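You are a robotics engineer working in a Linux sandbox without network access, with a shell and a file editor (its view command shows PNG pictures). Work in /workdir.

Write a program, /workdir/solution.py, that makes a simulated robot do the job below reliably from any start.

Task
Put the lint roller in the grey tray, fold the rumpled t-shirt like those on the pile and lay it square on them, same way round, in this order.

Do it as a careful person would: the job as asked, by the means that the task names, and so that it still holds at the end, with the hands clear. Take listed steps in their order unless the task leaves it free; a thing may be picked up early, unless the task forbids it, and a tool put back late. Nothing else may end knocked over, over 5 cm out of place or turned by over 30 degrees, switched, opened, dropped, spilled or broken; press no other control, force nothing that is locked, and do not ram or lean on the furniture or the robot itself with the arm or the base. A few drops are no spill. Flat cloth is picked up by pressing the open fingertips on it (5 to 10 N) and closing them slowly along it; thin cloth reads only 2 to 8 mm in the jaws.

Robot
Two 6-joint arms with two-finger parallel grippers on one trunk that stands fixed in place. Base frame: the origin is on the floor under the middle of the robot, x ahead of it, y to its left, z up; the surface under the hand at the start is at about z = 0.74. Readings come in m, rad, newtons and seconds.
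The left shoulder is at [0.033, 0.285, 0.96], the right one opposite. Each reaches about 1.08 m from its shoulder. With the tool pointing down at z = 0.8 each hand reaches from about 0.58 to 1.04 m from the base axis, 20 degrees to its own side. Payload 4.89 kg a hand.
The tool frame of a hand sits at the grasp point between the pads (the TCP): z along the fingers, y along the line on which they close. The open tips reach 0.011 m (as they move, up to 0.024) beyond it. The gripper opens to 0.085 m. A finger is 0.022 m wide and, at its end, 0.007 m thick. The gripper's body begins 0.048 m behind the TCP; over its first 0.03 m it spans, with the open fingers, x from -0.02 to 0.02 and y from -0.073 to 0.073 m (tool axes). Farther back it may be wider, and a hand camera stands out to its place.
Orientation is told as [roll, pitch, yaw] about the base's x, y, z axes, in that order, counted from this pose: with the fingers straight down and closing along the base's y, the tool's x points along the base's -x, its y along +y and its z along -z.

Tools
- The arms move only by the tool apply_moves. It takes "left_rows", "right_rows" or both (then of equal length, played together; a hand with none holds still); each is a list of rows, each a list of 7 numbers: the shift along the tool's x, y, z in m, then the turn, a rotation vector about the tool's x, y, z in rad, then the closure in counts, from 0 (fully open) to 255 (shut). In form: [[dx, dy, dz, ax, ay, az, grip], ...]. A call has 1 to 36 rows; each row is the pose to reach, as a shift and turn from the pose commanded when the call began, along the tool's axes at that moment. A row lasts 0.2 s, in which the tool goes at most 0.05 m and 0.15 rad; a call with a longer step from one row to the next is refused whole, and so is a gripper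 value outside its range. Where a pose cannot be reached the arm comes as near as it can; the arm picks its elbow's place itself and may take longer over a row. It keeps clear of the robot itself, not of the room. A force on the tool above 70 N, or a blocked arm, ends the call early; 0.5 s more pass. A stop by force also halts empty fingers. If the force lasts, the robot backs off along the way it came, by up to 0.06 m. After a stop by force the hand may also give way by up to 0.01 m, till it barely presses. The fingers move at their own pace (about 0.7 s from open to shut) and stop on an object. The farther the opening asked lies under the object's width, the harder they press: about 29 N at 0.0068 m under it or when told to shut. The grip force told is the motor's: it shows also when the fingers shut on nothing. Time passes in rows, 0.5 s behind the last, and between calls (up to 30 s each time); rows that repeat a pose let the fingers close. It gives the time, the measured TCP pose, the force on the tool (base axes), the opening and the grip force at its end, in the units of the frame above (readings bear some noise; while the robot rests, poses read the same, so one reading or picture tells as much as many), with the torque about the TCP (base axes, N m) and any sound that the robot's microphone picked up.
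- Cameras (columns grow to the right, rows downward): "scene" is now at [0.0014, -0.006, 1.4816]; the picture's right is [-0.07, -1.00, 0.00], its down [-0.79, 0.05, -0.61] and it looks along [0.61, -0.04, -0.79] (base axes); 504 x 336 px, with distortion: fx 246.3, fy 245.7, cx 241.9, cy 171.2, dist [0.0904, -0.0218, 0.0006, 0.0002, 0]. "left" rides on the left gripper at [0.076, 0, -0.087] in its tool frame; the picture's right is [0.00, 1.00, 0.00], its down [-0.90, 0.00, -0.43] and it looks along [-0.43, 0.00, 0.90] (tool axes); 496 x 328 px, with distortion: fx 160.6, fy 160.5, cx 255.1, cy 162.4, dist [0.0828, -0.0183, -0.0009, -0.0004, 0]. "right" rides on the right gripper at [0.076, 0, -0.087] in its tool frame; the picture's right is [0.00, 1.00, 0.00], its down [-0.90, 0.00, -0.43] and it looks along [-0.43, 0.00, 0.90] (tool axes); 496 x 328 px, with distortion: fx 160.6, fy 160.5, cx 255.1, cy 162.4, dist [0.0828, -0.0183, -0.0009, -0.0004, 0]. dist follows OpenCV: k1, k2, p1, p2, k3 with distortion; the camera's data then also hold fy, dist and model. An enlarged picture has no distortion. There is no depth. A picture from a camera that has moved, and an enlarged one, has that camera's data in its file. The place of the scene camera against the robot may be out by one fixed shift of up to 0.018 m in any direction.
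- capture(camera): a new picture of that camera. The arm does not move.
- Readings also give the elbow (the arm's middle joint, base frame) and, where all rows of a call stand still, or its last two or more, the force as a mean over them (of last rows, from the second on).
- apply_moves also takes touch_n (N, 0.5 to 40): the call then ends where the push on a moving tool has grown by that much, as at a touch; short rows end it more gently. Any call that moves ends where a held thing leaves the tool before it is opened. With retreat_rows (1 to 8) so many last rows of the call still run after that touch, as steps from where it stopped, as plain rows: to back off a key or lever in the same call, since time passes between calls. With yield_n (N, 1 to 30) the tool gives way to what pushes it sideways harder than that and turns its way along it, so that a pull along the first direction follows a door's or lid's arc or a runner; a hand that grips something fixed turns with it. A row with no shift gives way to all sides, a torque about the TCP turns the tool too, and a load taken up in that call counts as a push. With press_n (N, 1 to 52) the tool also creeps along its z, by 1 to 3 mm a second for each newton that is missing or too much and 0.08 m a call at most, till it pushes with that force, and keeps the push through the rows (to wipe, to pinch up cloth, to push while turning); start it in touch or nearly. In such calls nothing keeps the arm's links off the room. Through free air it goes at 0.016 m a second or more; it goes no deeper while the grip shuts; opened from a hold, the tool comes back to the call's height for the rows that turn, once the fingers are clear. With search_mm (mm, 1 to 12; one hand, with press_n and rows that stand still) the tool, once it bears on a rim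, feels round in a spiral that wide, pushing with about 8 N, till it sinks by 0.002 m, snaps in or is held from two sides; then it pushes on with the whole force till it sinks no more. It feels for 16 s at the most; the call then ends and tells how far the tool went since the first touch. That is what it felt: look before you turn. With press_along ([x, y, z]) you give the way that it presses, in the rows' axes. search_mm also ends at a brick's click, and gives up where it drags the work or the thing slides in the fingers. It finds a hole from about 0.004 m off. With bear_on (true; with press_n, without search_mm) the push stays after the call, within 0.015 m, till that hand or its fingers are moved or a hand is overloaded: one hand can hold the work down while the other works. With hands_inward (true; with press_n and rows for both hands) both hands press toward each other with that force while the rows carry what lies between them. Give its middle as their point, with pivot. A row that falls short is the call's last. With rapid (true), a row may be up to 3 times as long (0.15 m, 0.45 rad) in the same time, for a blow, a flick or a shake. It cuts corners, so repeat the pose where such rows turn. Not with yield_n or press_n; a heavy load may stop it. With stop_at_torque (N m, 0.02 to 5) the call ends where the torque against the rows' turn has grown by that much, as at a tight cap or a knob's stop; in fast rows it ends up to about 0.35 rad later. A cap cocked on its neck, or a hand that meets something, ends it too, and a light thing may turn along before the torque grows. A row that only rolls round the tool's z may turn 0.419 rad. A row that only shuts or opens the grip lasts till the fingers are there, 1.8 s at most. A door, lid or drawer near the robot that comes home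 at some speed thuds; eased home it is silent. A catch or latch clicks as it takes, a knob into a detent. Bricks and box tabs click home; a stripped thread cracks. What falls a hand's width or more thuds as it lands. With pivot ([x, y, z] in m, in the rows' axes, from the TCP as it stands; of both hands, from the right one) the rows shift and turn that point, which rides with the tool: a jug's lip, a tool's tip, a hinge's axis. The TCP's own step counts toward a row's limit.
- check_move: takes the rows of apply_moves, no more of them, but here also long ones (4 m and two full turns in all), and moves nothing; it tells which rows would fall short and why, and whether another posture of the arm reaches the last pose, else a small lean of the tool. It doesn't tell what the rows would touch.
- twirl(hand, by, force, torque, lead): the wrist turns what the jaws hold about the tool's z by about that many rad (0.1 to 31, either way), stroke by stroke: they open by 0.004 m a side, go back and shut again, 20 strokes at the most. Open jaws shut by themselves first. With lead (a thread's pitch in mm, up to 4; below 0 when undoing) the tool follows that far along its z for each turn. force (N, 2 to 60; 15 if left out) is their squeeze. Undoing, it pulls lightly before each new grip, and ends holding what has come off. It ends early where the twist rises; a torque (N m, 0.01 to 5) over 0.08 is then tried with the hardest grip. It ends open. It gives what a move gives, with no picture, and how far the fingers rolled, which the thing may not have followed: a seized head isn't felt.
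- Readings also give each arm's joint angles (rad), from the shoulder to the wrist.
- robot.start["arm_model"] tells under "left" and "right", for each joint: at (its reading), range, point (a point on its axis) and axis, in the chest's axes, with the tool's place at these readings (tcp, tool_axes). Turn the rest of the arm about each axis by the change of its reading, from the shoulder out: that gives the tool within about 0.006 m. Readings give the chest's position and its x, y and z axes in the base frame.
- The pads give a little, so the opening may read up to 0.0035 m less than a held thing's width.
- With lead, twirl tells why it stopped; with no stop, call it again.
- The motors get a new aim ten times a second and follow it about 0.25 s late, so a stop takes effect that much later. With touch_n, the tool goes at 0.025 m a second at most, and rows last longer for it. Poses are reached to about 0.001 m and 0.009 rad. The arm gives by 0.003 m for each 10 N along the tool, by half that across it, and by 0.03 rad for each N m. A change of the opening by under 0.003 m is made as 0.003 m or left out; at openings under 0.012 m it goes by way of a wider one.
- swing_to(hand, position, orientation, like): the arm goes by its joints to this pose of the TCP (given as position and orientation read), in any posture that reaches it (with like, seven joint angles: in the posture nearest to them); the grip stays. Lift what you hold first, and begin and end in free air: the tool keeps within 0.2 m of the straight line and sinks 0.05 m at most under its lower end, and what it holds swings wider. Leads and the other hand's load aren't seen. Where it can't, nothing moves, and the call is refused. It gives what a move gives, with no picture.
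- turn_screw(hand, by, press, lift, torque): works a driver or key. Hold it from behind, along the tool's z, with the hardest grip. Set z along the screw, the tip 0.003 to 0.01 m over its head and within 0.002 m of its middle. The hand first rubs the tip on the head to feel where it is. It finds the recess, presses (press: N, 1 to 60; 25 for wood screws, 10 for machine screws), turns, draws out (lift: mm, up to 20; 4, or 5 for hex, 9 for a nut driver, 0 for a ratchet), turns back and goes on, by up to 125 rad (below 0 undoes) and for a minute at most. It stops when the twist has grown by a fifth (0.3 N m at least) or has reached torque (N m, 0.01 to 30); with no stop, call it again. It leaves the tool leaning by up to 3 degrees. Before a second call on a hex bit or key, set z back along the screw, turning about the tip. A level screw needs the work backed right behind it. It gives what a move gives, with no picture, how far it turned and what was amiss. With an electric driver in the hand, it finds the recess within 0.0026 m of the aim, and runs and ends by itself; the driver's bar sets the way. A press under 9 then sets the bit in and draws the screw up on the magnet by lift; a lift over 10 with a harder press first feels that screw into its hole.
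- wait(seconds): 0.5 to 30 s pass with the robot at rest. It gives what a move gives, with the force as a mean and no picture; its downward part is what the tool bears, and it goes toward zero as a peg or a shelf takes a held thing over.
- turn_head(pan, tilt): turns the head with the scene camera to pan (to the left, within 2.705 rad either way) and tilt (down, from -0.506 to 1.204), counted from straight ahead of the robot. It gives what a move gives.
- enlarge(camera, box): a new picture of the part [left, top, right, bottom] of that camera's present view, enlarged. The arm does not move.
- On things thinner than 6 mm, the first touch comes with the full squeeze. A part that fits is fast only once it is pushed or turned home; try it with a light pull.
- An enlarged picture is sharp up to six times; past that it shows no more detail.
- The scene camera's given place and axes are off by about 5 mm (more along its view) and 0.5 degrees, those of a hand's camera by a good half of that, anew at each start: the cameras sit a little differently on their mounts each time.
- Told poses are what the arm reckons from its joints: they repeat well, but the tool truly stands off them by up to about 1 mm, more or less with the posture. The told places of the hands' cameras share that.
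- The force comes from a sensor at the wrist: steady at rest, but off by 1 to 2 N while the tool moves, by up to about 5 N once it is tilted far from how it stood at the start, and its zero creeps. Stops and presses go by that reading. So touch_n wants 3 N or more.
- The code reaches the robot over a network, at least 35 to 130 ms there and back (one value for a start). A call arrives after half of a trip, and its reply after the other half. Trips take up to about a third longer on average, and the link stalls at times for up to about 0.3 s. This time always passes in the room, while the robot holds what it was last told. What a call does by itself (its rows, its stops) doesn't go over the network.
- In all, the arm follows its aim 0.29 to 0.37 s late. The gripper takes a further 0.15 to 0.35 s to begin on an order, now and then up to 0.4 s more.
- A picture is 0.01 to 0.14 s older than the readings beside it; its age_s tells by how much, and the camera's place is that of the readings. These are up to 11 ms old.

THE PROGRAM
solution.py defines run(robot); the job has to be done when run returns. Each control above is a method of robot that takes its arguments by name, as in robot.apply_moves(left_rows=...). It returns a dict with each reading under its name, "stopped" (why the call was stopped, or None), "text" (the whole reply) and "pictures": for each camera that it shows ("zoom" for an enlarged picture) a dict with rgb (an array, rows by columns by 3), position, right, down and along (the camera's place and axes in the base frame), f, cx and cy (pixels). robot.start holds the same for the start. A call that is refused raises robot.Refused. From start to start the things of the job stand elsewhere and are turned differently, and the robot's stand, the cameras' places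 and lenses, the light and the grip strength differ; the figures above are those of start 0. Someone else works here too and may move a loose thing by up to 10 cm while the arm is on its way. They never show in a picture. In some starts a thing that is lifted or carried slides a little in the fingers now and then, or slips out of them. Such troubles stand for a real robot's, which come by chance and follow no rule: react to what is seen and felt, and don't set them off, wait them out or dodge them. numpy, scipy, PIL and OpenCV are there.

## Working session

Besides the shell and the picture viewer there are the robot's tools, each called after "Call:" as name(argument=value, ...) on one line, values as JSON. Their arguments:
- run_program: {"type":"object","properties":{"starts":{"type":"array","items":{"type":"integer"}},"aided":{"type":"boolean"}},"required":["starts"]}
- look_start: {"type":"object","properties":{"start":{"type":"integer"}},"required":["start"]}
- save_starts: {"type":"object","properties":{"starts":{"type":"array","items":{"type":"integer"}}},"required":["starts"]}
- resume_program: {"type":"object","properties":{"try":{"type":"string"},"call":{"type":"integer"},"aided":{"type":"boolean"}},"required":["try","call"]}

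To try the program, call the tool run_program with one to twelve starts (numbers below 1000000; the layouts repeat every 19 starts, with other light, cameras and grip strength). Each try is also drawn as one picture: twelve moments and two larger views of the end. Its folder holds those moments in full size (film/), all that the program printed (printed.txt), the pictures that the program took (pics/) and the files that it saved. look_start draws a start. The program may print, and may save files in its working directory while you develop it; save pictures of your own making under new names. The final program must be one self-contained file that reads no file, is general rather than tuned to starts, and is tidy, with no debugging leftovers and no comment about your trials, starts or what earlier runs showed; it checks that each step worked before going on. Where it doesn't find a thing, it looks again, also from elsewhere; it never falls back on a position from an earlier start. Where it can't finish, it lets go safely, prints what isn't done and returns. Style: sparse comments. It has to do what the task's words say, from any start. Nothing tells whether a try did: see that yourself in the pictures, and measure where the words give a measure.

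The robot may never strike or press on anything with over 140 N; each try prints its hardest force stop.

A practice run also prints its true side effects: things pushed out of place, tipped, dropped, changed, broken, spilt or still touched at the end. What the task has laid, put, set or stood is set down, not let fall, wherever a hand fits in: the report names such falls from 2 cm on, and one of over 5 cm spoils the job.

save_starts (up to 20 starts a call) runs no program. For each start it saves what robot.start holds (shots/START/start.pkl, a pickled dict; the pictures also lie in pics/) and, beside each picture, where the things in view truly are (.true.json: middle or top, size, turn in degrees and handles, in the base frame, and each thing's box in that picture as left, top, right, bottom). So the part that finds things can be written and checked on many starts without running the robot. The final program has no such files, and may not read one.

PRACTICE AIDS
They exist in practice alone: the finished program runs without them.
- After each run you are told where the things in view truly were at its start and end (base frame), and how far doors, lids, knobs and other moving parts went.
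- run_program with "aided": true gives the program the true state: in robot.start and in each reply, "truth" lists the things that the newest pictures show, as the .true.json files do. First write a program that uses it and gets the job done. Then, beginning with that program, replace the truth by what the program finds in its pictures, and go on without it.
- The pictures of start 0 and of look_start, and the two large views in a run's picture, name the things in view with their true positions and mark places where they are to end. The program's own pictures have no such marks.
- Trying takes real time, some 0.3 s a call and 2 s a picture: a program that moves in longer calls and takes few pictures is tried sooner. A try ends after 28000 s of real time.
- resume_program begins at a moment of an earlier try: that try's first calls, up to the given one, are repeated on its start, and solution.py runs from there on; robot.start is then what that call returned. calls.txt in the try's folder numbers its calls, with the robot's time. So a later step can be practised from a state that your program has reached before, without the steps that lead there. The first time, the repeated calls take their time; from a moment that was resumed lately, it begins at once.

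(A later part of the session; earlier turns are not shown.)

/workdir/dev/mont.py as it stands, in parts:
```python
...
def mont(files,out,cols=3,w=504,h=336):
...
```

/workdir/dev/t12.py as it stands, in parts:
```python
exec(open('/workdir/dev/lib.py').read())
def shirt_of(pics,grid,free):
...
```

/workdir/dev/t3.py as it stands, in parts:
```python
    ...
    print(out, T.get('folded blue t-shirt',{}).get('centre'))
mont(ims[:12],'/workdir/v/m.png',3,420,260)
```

View /workdir/runs/014_start0/film.png

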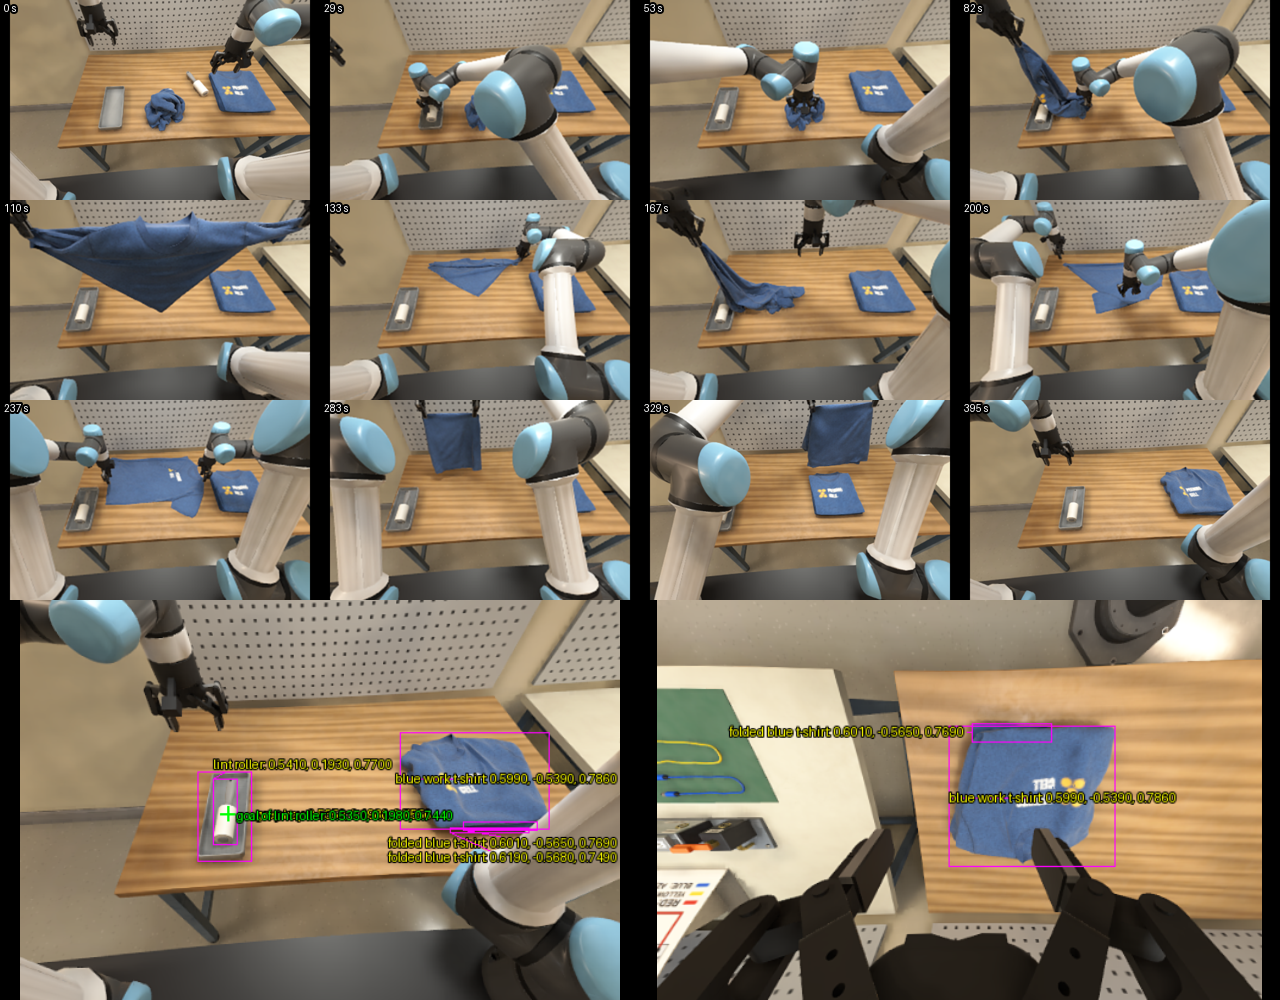

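```bash
cd /workdir; cat > dev/tops.py <<'EOF'
import sys,glob,cv2,numpy as np
sys.path.insert(0,'/workdir/dev'); from mont import mont
# tops.py COLS WIDTH files: crop to the blue part
cols,w=int(sys.argv[1]),int(sys.argv[2]); ims=[]
for f in sys.argv[3:]:
    im=cv2.imread(f); b=im.astype(int); m=np.uint8((b[...,0]-b[...,2])>0.15*(b[...,0]+b[...,2]+12))
    n,l,st,c=cv2.connectedComponentsWithStats(cv2.morphologyEx(m,cv2.MORPH_OPEN,np.ones((3,3))))
    if 'top' in f and n>1:
        H,W=m.shape; k=max(range(1,n),key=lambda i: st[i,4]*(0.2 if c[i][0]>0.72*W and st[i,2]<110 else 1)); x,y=st[k,0]+st[k,2]//2,st[k,1]+st[k,3]//2
        r=max(st[k,2],st[k,3]*1.25)//2+14; im=cv2.copyMakeBorder(im,300,300,300,300,0)[300+y-int(r*.8):300+y+int(r*.8),300+x-int(r):300+x+int(r)]
    s=min(w/im.shape[1],w*.8/im.shape[0]); im=cv2.resize(im,None,fx=s,fy=s,interpolation=cv2.INTER_CUBIC)
    cv2.putText(im,f.split('start')[1].replace('.png',''),(3,14),0,0.5,(0,255,255),1); ims.append(im)
mont(ims,'/workdir/v/m.png',cols,w,int(w*.8))
EOF
python3 dev/tops.py 4 470 runs/014_start0/d{124,141,156}_top.png runs/014_start0/d179_pile.png runs/014_start3/d{128,145,159}_top.png runs/014_start3/d182_pile.png runs/014_start5/d{103,121,135}_top.png runs/014_start5/d159_pile.png
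```

```text
(no output)
```

View /workdir/v/m.png

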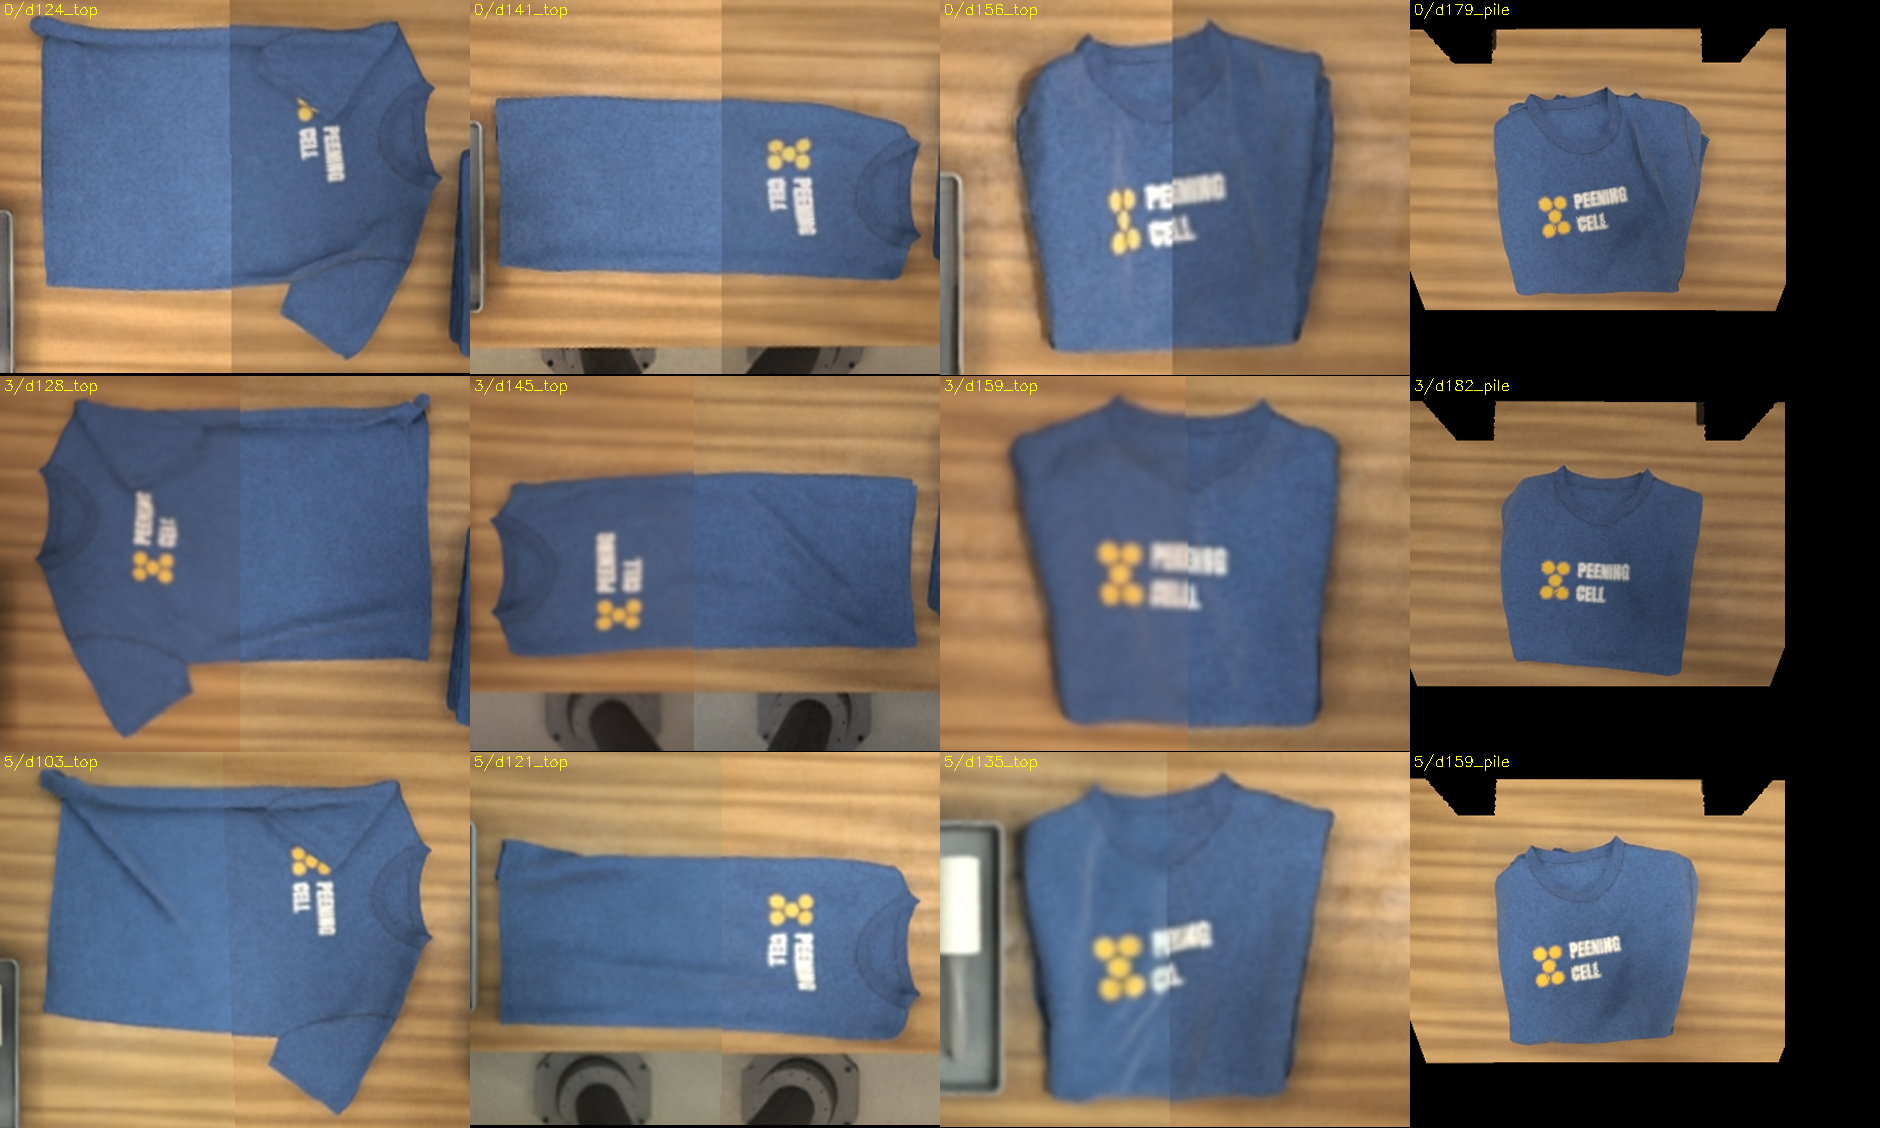

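```bash
cd /workdir; for s in 1 2 6 7 9 12 14 15 17; do echo == $s; grep -E "^# (state|strip|package|laid|TROUBLE|CRASH|goal|scoop|lean|line|target|end)|Error|Trouble" runs/014_start$s/log.txt | cut -c1-300; done
```

```text
== 1
# state None None None False
# TROUBLE stopped in row 10 (left hand): the held thing left the tool; the commanded pose is now the measured one
# state None None None False
# TROUBLE stopped in row 12 (left hand): the arm was blocked (arm near the other arm); the commanded pose is now the measured one
# state [0.233 0.183] None None False
# package [0.795 0.140] 0.233 0.183 94.39 proud 0.026 sides [[0.000 0.058 0.099 0.110 0.094 0.117] [0.000 -0.098 -0.098 -0.096 -0.082 -0.048]] print False collar 0.019
# state None None None False
# state None None None False
# CRASH Traceback (most recent call last):
    if self.hands.now['clock'] > LIMIT: raise RuntimeError('late') #D
RuntimeError: late
# end real 2479 cpu 4.671
== 2
# state None None None False
# state None [[0.637 0.076] -124.2 0.625 0.001] [-1.000 [0.766 0.710] left right] False
# state None [[0.775 0.038] -86.95 0.688 0.004] [-1.000 [0.610 0.584] left right] True
# TROUBLE the right hand cannot reach [0.98 0.13 0.79]
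# state None [[0.804 0.068] -86.88 0.787 0.003] [-1.000 [0.604 0.656] left right] False
# state None [[0.773 0.058] -91.08 0.766 0.004] [-1.000 [0.628 0.680] left right] True
# line [0.573 0.365] 0.543 14.97
# state [0.643 0.268] None None True
# strip [0.675 0.401] 0.643 -75.76 upper [[0.140 0.141 0.140 0.138 0.133] [-0.133 -0.135 -0.137 -0.138 -0.144]] lower [[0.140 0.137 0.134 0.128 0.143] [-0.133 -0.136 -0.130 -0.131 -0.132]] width 0.273 0.275 0.278 proud 0.017 print [0.121 -0.008] collar -0.013 0.003
# target [0.666 0.195]
# state [0.353 0.325] None None True
# package [0.644 0.186] 0.353 0.325 92.64 proud 0.026 sides [[0.100 0.182 0.179 0.177 0.181 0.179] [-0.156 -0.182 -0.169 -0.166 -0.178 -0.144]] print [-0.004 0.021] collar -0.000
# goal [0.671 -0.167] 0.600
# TROUBLE the left hand does not hold the shirt
# state [0.354 0.326] None None True
# package [0.644 0.186] 0.354 0.326 90.52 proud 0.020 sides [[0.109 0.175 0.174 0.174 0.170 0.173] [-0.165 -0.173 -0.166 -0.175 -0.164 -0.146]] print [-0.019 0.011] collar 0.007
# goal [0.671 -0.167] 0.600
# TROUBLE the left hand does not hold the shirt
# state [0.335 0.317] None None True
# package [0.648 0.174] 0.335 0.317 -90.19 proud 0.019 sides [[0.122 0.141 0.161 0.177 0.164 0.168] [-0.156 -0.164 -0.164 -0.166 -0.166 -0.169]] print [0.023 -0.001] collar -0.071
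# goal [0.671 -0.167] 0.600
# TROUBLE the right hand does not hold the shirt
# TROUBLE a move fell short
# CRASH Traceback (most recent call last):
    raise Trouble(self.now['stopped'] or 'a move fell short')
<run_path>.Trouble: a move fell short
    raise Trouble(self.now['stopped'] or 'a move fell short')
<run_path>.Trouble: a move fell short
# end real 4451 cpu 7.380
== 6
# state None None None False
# state None [[0.518 -0.235] -138.4 0.625 0.002] [-1.000 [0.841 0.401] left right] False
# TROUBLE stopped in row 8 (right hand): the held thing left the tool; the commanded pose is now the measured one
# state None None None False
# state None [[0.489 0.095] 156.1 0.506 0.005] [1.000 [0.835 -0.394] right left] False
# TROUBLE stopped in row 1 (left hand): the held thing left the tool; the commanded pose is now the measured one
# state None None None False
# CRASH Traceback (most recent call last):
    if self.hands.now['clock'] > LIMIT: raise RuntimeError('late') #D
RuntimeError: late
# end real 3275 cpu 5.126
== 7
# state None None None False
# TROUBLE stopped in row 23 (right hand): the held thing left the tool; the commanded pose is now the measured one
# state None None None False
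# state None [[0.644 0.235] 142 0.613 0.003] [1.000 [1.006 -0.346] right left] True
# state None [[0.882 0.352] 84.5 0.878 0.004] [1.000 [0.643 -0.295] right left] False
# state None [[0.897 0.378] 85.27 0.912 0.004] [1.000 [0.598 -0.277] right left] True
# line [0.470 0.028] 0.588 0.000
# state [0.675 0.275] None None True
# strip [0.575 0.040] 0.675 93.27 upper [[0.139 0.135 0.135 0.135 0.137] [-0.142 -0.142 -0.136 -0.137 -0.131]] lower [[0.139 0.142 0.146 0.145 0.145] [-0.142 -0.141 -0.144 -0.143 -0.140]] width 0.268 0.273 0.281 proud 0.012 print [0.144 0.037] collar 0.009 0.004
# TROUBLE stopped in row 11 (left hand): the held thing left the tool; the commanded pose is now the measured one
# state None None None True
# CRASH Traceback (most recent call last):
    if self.hands.now['clock'] > LIMIT: raise RuntimeError('late') #D
RuntimeError: late
# end real 3692 cpu 6.143
== 9
# state None None None False
# state None [[0.605 0.127] -120.3 0.644 0.002] [-1.000 [0.775 0.818] left right] False
# state None [[0.725 0.097] -89.59 0.781 0.002] [-1.000 [0.574 0.704] left right] True
# line [0.553 0.433] 0.593 15.47
# state [0.667 0.268] None None True
# strip [0.662 0.450] 0.667 -75.86 upper [[0.137 0.139 0.139 0.139 0.137] [-0.132 -0.134 -0.136 -0.137 -0.140]] lower [[0.137 0.135 0.131 0.134 0.134] [-0.132 -0.135 -0.136 -0.135 -0.136]] width 0.268 0.274 0.279 proud 0.011 print [0.134 0.022] collar 0.006 0.002
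# target [0.666 0.278]
# state [0.352 0.334] None None True
# package [0.657 0.266] 0.352 0.334 91.8 proud 0.019 sides [[0.114 0.178 0.177 0.175 0.174 0.172] [-0.151 -0.166 -0.187 -0.171 -0.167 -0.171]] print [0.031 0.016] collar 0.008
# goal [0.642 -0.084] 0.600
# lean 0.800
# scoop {left:[-4.600 -3.600 48.2], right:[1.200 -2.300 15.1]}
# scooped {left:[8.800 0.000 [-2.200 -7.100 49.9]], right:[9.200 0.100 [1.500 -9.200 18.1]]}
# TROUBLE the left hand does not hold the shirt
# state [0.357 0.329] None None True
# package [0.658 0.264] 0.357 0.329 94.76 proud 0.034 sides [[0.110 0.182 0.181 0.177 0.172 0.168] [-0.131 -0.159 -0.185 -0.171 -0.169 -0.173]] print [0.035 0.015] collar 0.002
# goal [0.642 -0.084] 0.600
# lean 0.800
# TROUBLE stopped in row 4 (left hand): the force on the tool passed its limit at 70 N (the readings are from after the stop); the commanded pose is now the measured one
# state [0.359 0.328] None None True
# package [0.658 0.264] 0.359 0.328 95.11 proud 0.039 sides [[0.171 0.183 0.182 0.177 0.173 0.168] [-0.130 -0.158 -0.184 -0.170 -0.169 -0.172]] print [0.036 0.016] collar -0.002
# goal [0.642 -0.084] 0.600
# lean 0.800
# TROUBLE stopped in row 4 (left hand): the force on the tool passed its limit at 70 N (the readings are from after the stop); the commanded pose is now the measured one
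# state [0.349 0.346] None None True
# package [0.667 0.258] 0.349 0.346 4.605 proud 0.041 sides [[0.167 0.166 0.168 0.176 0.187 0.183] [-0.126 -0.181 -0.179 -0.186 -0.190 -0.191]] print [-0.025 0.043] collar 0.029
# goal [0.642 -0.084] 0.600
# lean 0.400
# scoop {left:[0.300 -0.600 1.900], right:[-1.900 -0.300 25.6]}
# TROUBLE stopped in row 7 (right hand): the held thing left the tool; the commanded pose is now the measured one
# state None [[0.841 0.305] 5.773 0.356 0.003] None True
# CRASH Traceback (most recent call last):
    if self.hands.now['clock'] > LIMIT: raise RuntimeError('late') #D
RuntimeError: late
# end real 3583 cpu 6.250
== 12
# TROUBLE stopped in row 9 (right hand): the held thing left the tool; the commanded pose is now the measured one
# state None None None False
# state None None None True
# state None None None True
# CRASH Traceback (most recent call last):
    if self.hands.now['clock'] > LIMIT: raise RuntimeError('late') #D
RuntimeError: late
# end real 2556 cpu 4.448
== 14
# TROUBLE stopped in row 9 (right hand): the held thing left the tool; the commanded pose is now the measured one
# state None None None False
# state None [[0.752 -0.265] -139.2 0.625 0.002] [-1.000 [1.087 0.350] left right] False
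# state None [[0.914 -0.363] -85.4 0.800 0.001] [-1.000 [0.727 0.278] left right] True
# line [0.544 -0.006] 0.592 0.000
# state [0.671 0.271] None None True
# strip [0.652 -0.022] 0.671 -92.25 upper [[0.142 0.141 0.138 0.137 0.136] [-0.135 -0.136 -0.136 -0.140 -0.142]] lower [[0.142 0.143 0.140 0.135 0.130] [-0.135 -0.138 -0.137 -0.136 -0.136]] width 0.274 0.277 0.281 proud 0.004 print [0.135 0.011] collar -0.004 0.001
# target [0.694 0.155]
# state [0.345 0.312] None None True
# package [0.679 0.139] 0.345 0.312 -1.647 proud 0.026 sides [[0.146 0.147 0.152 0.161 0.166 0.171] [-0.134 -0.142 -0.147 -0.157 -0.168 -0.181]] print [-0.029 0.026] collar 0.012
# goal [0.698 -0.207] 0.600
# TROUBLE the pile is not in sight
# CRASH Traceback (most recent call last):
    raise Trouble('the pile is not in sight')
<run_path>.Trouble: the pile is not in sight
    raise Trouble('the pile is not back in its place')
<run_path>.Trouble: the pile is not back in its place
# end real 3410 cpu 6.978
== 15
# state None None None False
# state None None None True
# state None None None True
# state None None None False
# state None None None False
# CRASH Traceback (most recent call last):
    if self.hands.now['clock'] > LIMIT: raise RuntimeError('late') #D
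RuntimeError: late
# end real 2729 cpu 4.610
== 17
# state None None None False
# state None [[0.682 -0.245] -138.1 0.550 0.002] [-1.000 [0.970 0.332] left right] False
# state None [[0.840 -0.344] -84.96 0.731 0.003] None True
# state None [[0.643 0.195] 137.7 0.622 0.002] [1.000 [0.988 -0.439] right left] True
# state None [[0.651 0.195] 138.2 0.625 0.002] [1.000 [0.988 -0.439] right left] True
# state None None None False
# CRASH Traceback (most recent call last):
    if self.hands.now['clock'] > LIMIT: raise RuntimeError('late') #D
RuntimeError: late
# end real 3559 cpu 5.610
```

```bash
cd /workdir; python3 dev/tops.py 8 240 $(for s in 1 2 6 7 9; do ls runs/014_start$s/d*_top.png; done)
```

```text
(no output)
```

View /workdir/v/m.png

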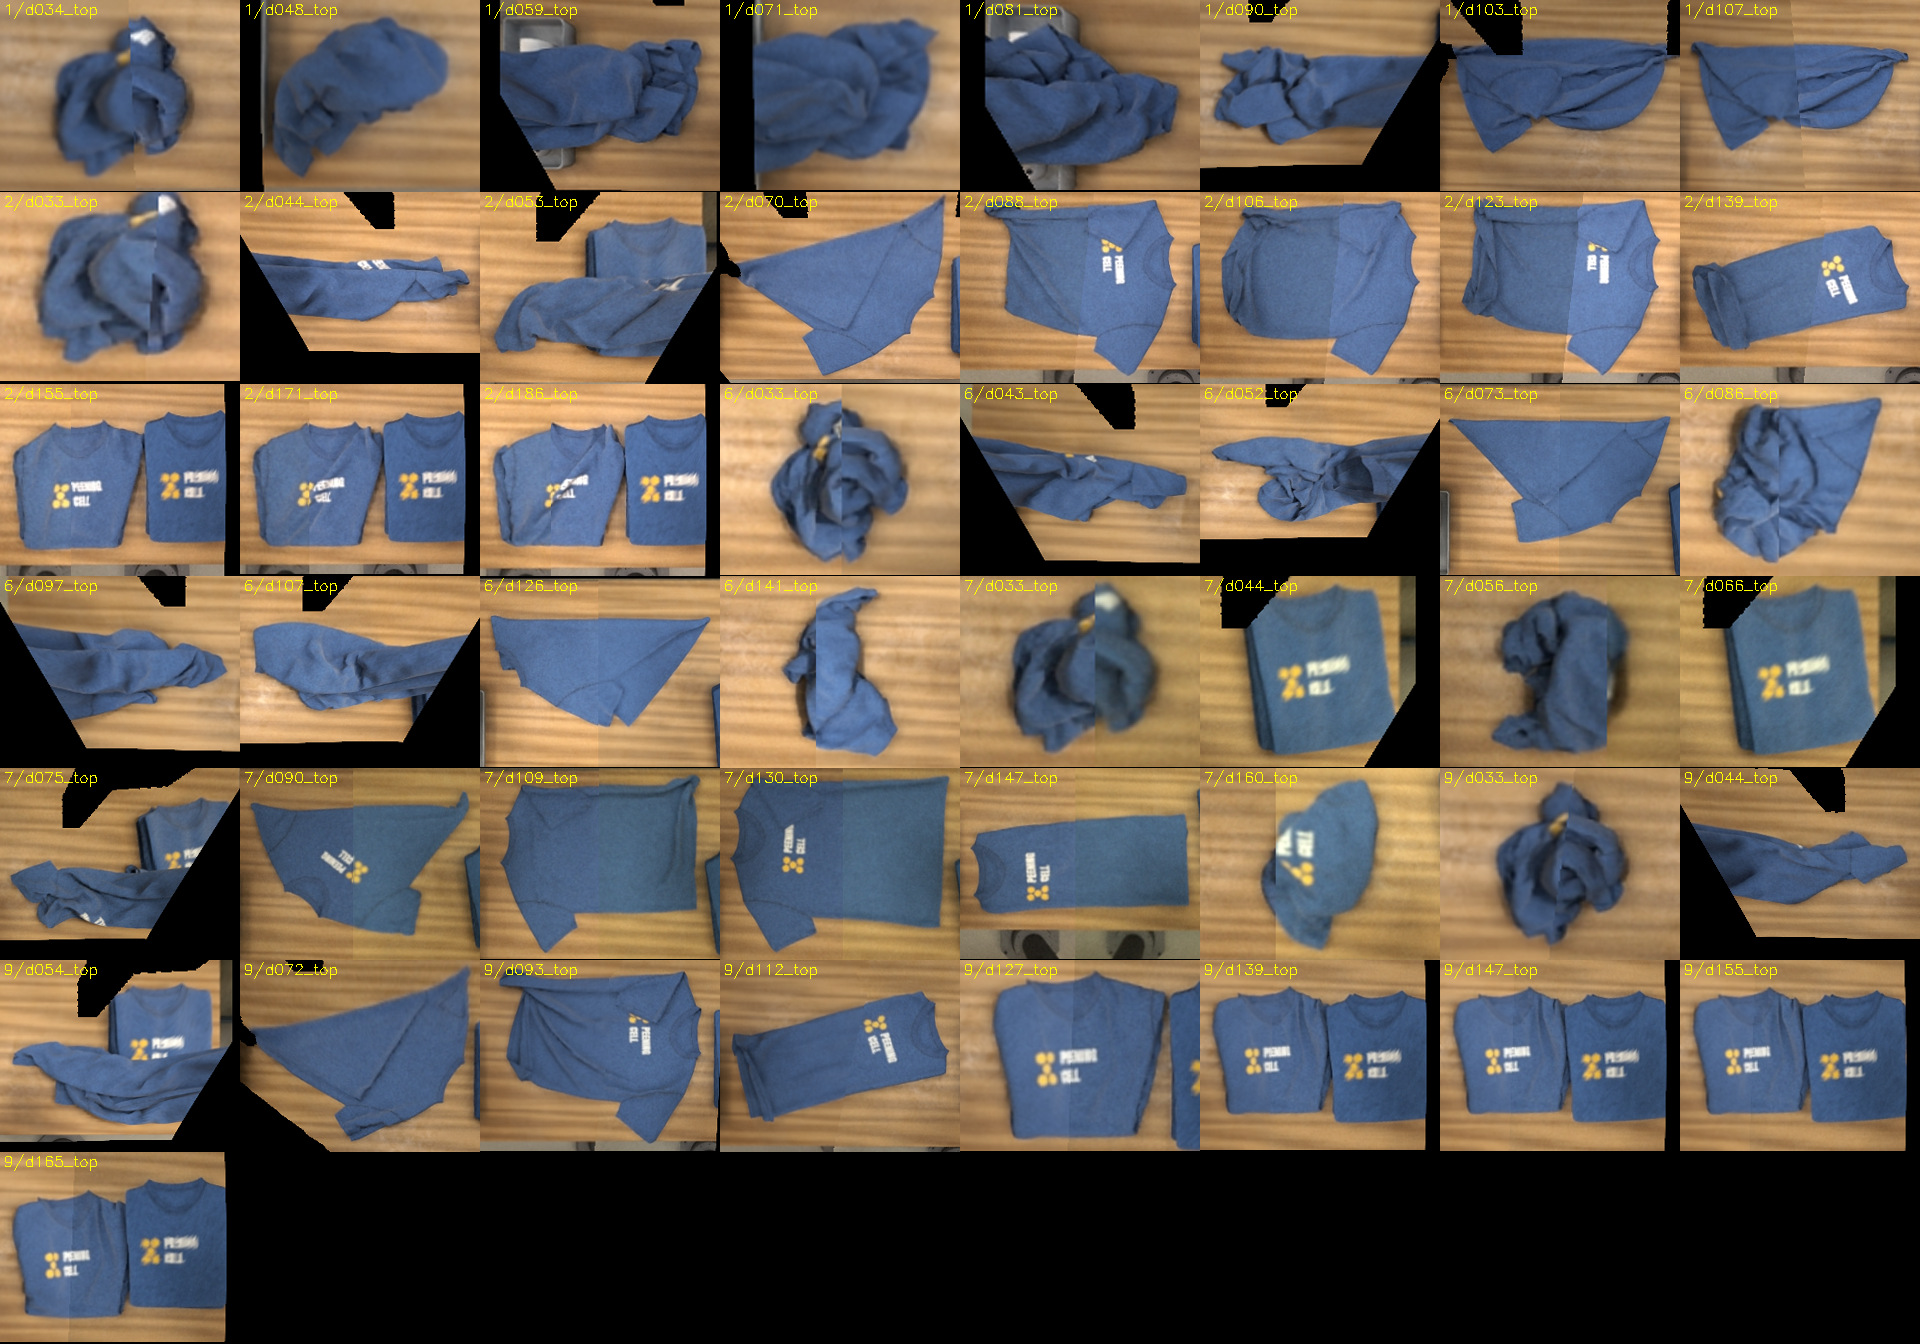

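```bash
cd /workdir; python3 dev/tops.py 8 240 $(for s in 12 15 17 0 3; do ls runs/014_start$s/d*_top.png | head -16; done); for s in 1 3 6 7; do echo == $s; grep -B7 "TROUBLE stopped" runs/014_start$s/log.txt | cut -c1-230; done
```

```text
== 1
40 apply1 r213 t66.2 L[0.613 -0.078 0.780] F[0.6 0.2 -0.6] o5.9 
41 apply3 r250 t67.5 L[0.613 -0.078 0.821] F[0.3 0.7 -0.4] o5.5 
# hold {left:[5.500 7.200]}
42 apply22 r409 t73.6 L[0.763 -0.119 1.579] F[-1.7 -0.2 0.1] o5.3 R[0.451 -0.753 1.140] F[-1.2 0.0 -0.4] o85.1 
# hold {left:[5.300 5.700]}
# hang [0.762 -0.120 1.580] [[[0.780 -0.140 1.573] [0.793 -0.160 1.182] [0.742 -0.072 0.915] [0.791 -0.185 1.526]] [0.784 -0.109 1.186]]
43 apply17 r487 t76.3 L[0.762 0.123 1.348] F[-0.4 1.2 0.0] o4.8 R[0.638 -0.405 1.101] F[-0.8 0.1 0.2] o85.1 stopped in row 10 (left hand): the held thing left the tool; the commanded pose is now the measured 
# TROUBLE stopped in row 10 (left hand): the held thing left the tool; the commanded pose is now the measured one
--
62 apply6 r1009 t117.9 R[0.876 0.029 0.771] F[0.2 1.5 -0.1] o3.5 
# pinch {right:[[0.879 0.026] 8.400 0.315 3.500 39.3 0.300]}
63 apply1 r1025 t118.8 R[0.876 0.028 0.783] F[0.9 1.3 -0.6] o3.5 
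64 apply3 r1048 t120.1 R[0.877 0.028 0.823] F[0.7 1.4 -0.5] o3.5 
# hold {right:[3.500 38.7]}
65 apply14 r1109 t123.1 L[0.762 0.148 0.839] F[0.6 0.3 1.4] o49.9 stopped in row 12 (left hand): the arm was blocked (arm near the other arm); the commanded pose is n
   !! left hand out of reach, approached as far as the arm can: row 12 (row 12: the arm would meet the other arm; short by 0.01 m and 0.017 rad)
# TROUBLE stopped in row 12 (left hand): the arm was blocked (arm near the other arm); the commanded pose is now the measured one
== 3
56 apply5 r950 t101.9 L[0.643 0.089 0.761] F[-0.5 0.7 1.8] o50.4 
57 apply6 r1006 t105.8 L[0.644 0.088 0.767] F[0.1 -0.5 -0.1] o3.2 
# pinch {left:[[0.644 0.089] 1.600 -2.000 3.200 19.5 -0.300]}
58 apply1 r1022 t106.8 L[0.643 0.088 0.778] F[-0.4 1.1 -0.3] o3.2 
59 apply3 r1046 t108.1 L[0.643 0.088 0.818] F[-0.9 0.8 -0.4] o3.2 
# hold {left:[3.200 19.2]}
60 apply3 r1083 t109.9 L[0.643 0.089 0.960] F[-0.4 0.5 -0.1] o2.9 R[0.564 -0.339 1.160] F[0.1 0.1 -0.7] o3.6 stopped in row 3 (left hand): the held thing left the tool; the commanded pose is now the measured o
# TROUBLE stopped in row 3 (left hand): the held thing left the tool; the commanded pose is now the measured one
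== 6
76 apply6 r1433 t140.6 L[0.837 0.388 0.766] F[-0.3 -1.1 1.1] o3.6 R[0.443 -0.040 0.769] F[-0.6 1.0 1.1] o3.2 
# pinch {right:[[0.444 -0.040] 3.900 -1.260 3.200 27.8 0.300], left:[[0.837 0.388] 1.500 -2.000 3.600 15.4 -0.400]}
77 apply1 r1460 t142.4 L[0.837 0.388 0.778] F[-0.2 -1.3 1.4] o3.6 R[0.443 -0.040 0.781] F[0.0 0.5 0.2] o3.2 
78 apply3 r1477 t143.7 L[0.837 0.388 0.818] F[-0.3 -1.8 0.5] o3.6 R[0.443 -0.040 0.821] F[0.8 0.5 0.3] o3.2 
# hold {right:[3.200 27.8], left:[3.600 6.800]}
79 apply3 r1500 t145.1 L[0.838 0.388 0.959] F[0.0 -1.8 1.0] o3.6 R[0.443 -0.040 0.961] F[0.8 1.1 0.1] o3.2 
80 apply16 r1551 t147.3 L[0.607 0.325 1.160] F[-0.2 -1.1 -0.3] o3.6 R[0.392 -0.131 1.161] F[0.6 0.4 0.0] o5.2 stopped in row 8 (right hand): the held thing left the tool; the commanded pose is now the measured 
# TROUBLE stopped in row 8 (right hand): the held thing left the tool; the commanded pose is now the measured one
--
131 apply1 r3000 t259.3 L[0.487 -0.113 0.780] F[1.2 -0.4 0.1] o4.8 R[0.828 -0.381 0.779] F[-0.4 0.1 0.2] o2.0 
132 apply3 r3018 t260.6 L[0.487 -0.113 0.820] F[0.4 -0.9 0.7] o4.8 R[0.828 -0.381 0.819] F[-0.2 0.7 0.5] o2.0 
# hold {left:[4.800 4.700], right:[2.000 27.8]}
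133 apply3 r3037 t262.0 L[0.487 -0.113 0.960] F[1.4 -0.8 0.3] o4.8 R[0.828 -0.381 0.960] F[0.1 0.2 0.2] o2.0 
134 apply16 r3097 t265.9 L[0.328 0.239 1.400] F[0.8 -4.7 0.0] o4.8 R[0.328 -0.248 1.400] F[0.2 3.4 -0.4] o2.0 
# hold {left:[4.800 4.500], right:[2.000 27.9]}
135 apply1 r3115 t267.1 L[0.331 0.254 1.401] F[0.2 -1.4 1.1] o0.0 R[0.331 -0.263 1.400] F[0.1 0.2 -0.2] o2.0 stopped in row 1 (left hand): the held thing left the tool; the commanded pose is now the measured o
# TROUBLE stopped in row 1 (left hand): the held thing left the tool; the commanded pose is now the measured one
== 7
47 apply6 r618 t80.6 R[0.615 -0.142 0.769] F[-0.2 -0.5 0.1] o4.0 
# pinch {right:[[0.616 -0.142] 4.000 -1.225 4.000 10.000 -0.400]}
48 apply1 r657 t83.0 R[0.615 -0.141 0.782] F[0.0 -0.7 -0.9] o3.6 
49 apply3 r684 t84.3 R[0.615 -0.142 0.821] F[0.0 -0.1 -1.2] o3.2 
# hold {right:[3.200 32.3]}
50 apply14 r761 t87.9 L[0.564 0.258 0.990] F[-0.2 0.2 0.1] o50.4 
51 apply23 r888 t93.2 L[0.451 0.496 1.140] F[-0.7 0.3 -0.3] o83.6 R[0.564 0.099 1.583] F[-1.9 0.2 -3.7] o2.7 stopped in row 23 (right hand): the held thing left the tool; the commanded pose is now the measured
# TROUBLE stopped in row 23 (right hand): the held thing left the tool; the commanded pose is now the measured one
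--
150 apply6 r3347 t274.7 L[0.459 0.016 0.771] F[0.7 0.3 0.9] o6.7 R[0.695 0.031 0.770] F[-0.2 -0.8 0.9] o6.7 
# pinch {left:[[0.458 0.017] 7.200 1.335 6.700 28.3 0.900], right:[[0.696 0.030] 6.500 1.090 6.700 12.7 1.900]}
151 apply1 r3375 t275.6 L[0.459 0.017 0.783] F[-0.5 1.6 0.1] o6.7 R[0.695 0.031 0.781] F[0.1 -1.7 -0.8] o6.3 
152 apply3 r3424 t277.0 L[0.459 0.017 0.823] F[-0.4 0.7 -0.4] o6.7 R[0.696 0.031 0.821] F[-0.2 -1.3 -0.8] o6.3 
# hold {left:[6.700 27.5], right:[6.300 11.5]}
153 apply7 r3494 t279.1 L[0.458 0.017 1.149] F[2.9 -1.7 -3.6] o6.3 R[0.696 0.031 1.149] F[0.5 -1.1 -1.3] o6.3 
154 apply12 r3582 t282.0 L[0.657 0.165 1.150] F[0.0 -0.1 -0.3] o6.1 R[0.766 -0.043 1.149] F[0.3 -1.8 -2.5] o6.3 stopped in row 11 (left hand): the held thing left the tool; the commanded pose is now the measured 
# TROUBLE stopped in row 11 (left hand): the held thing left the tool; the commanded pose is now the measured one
```

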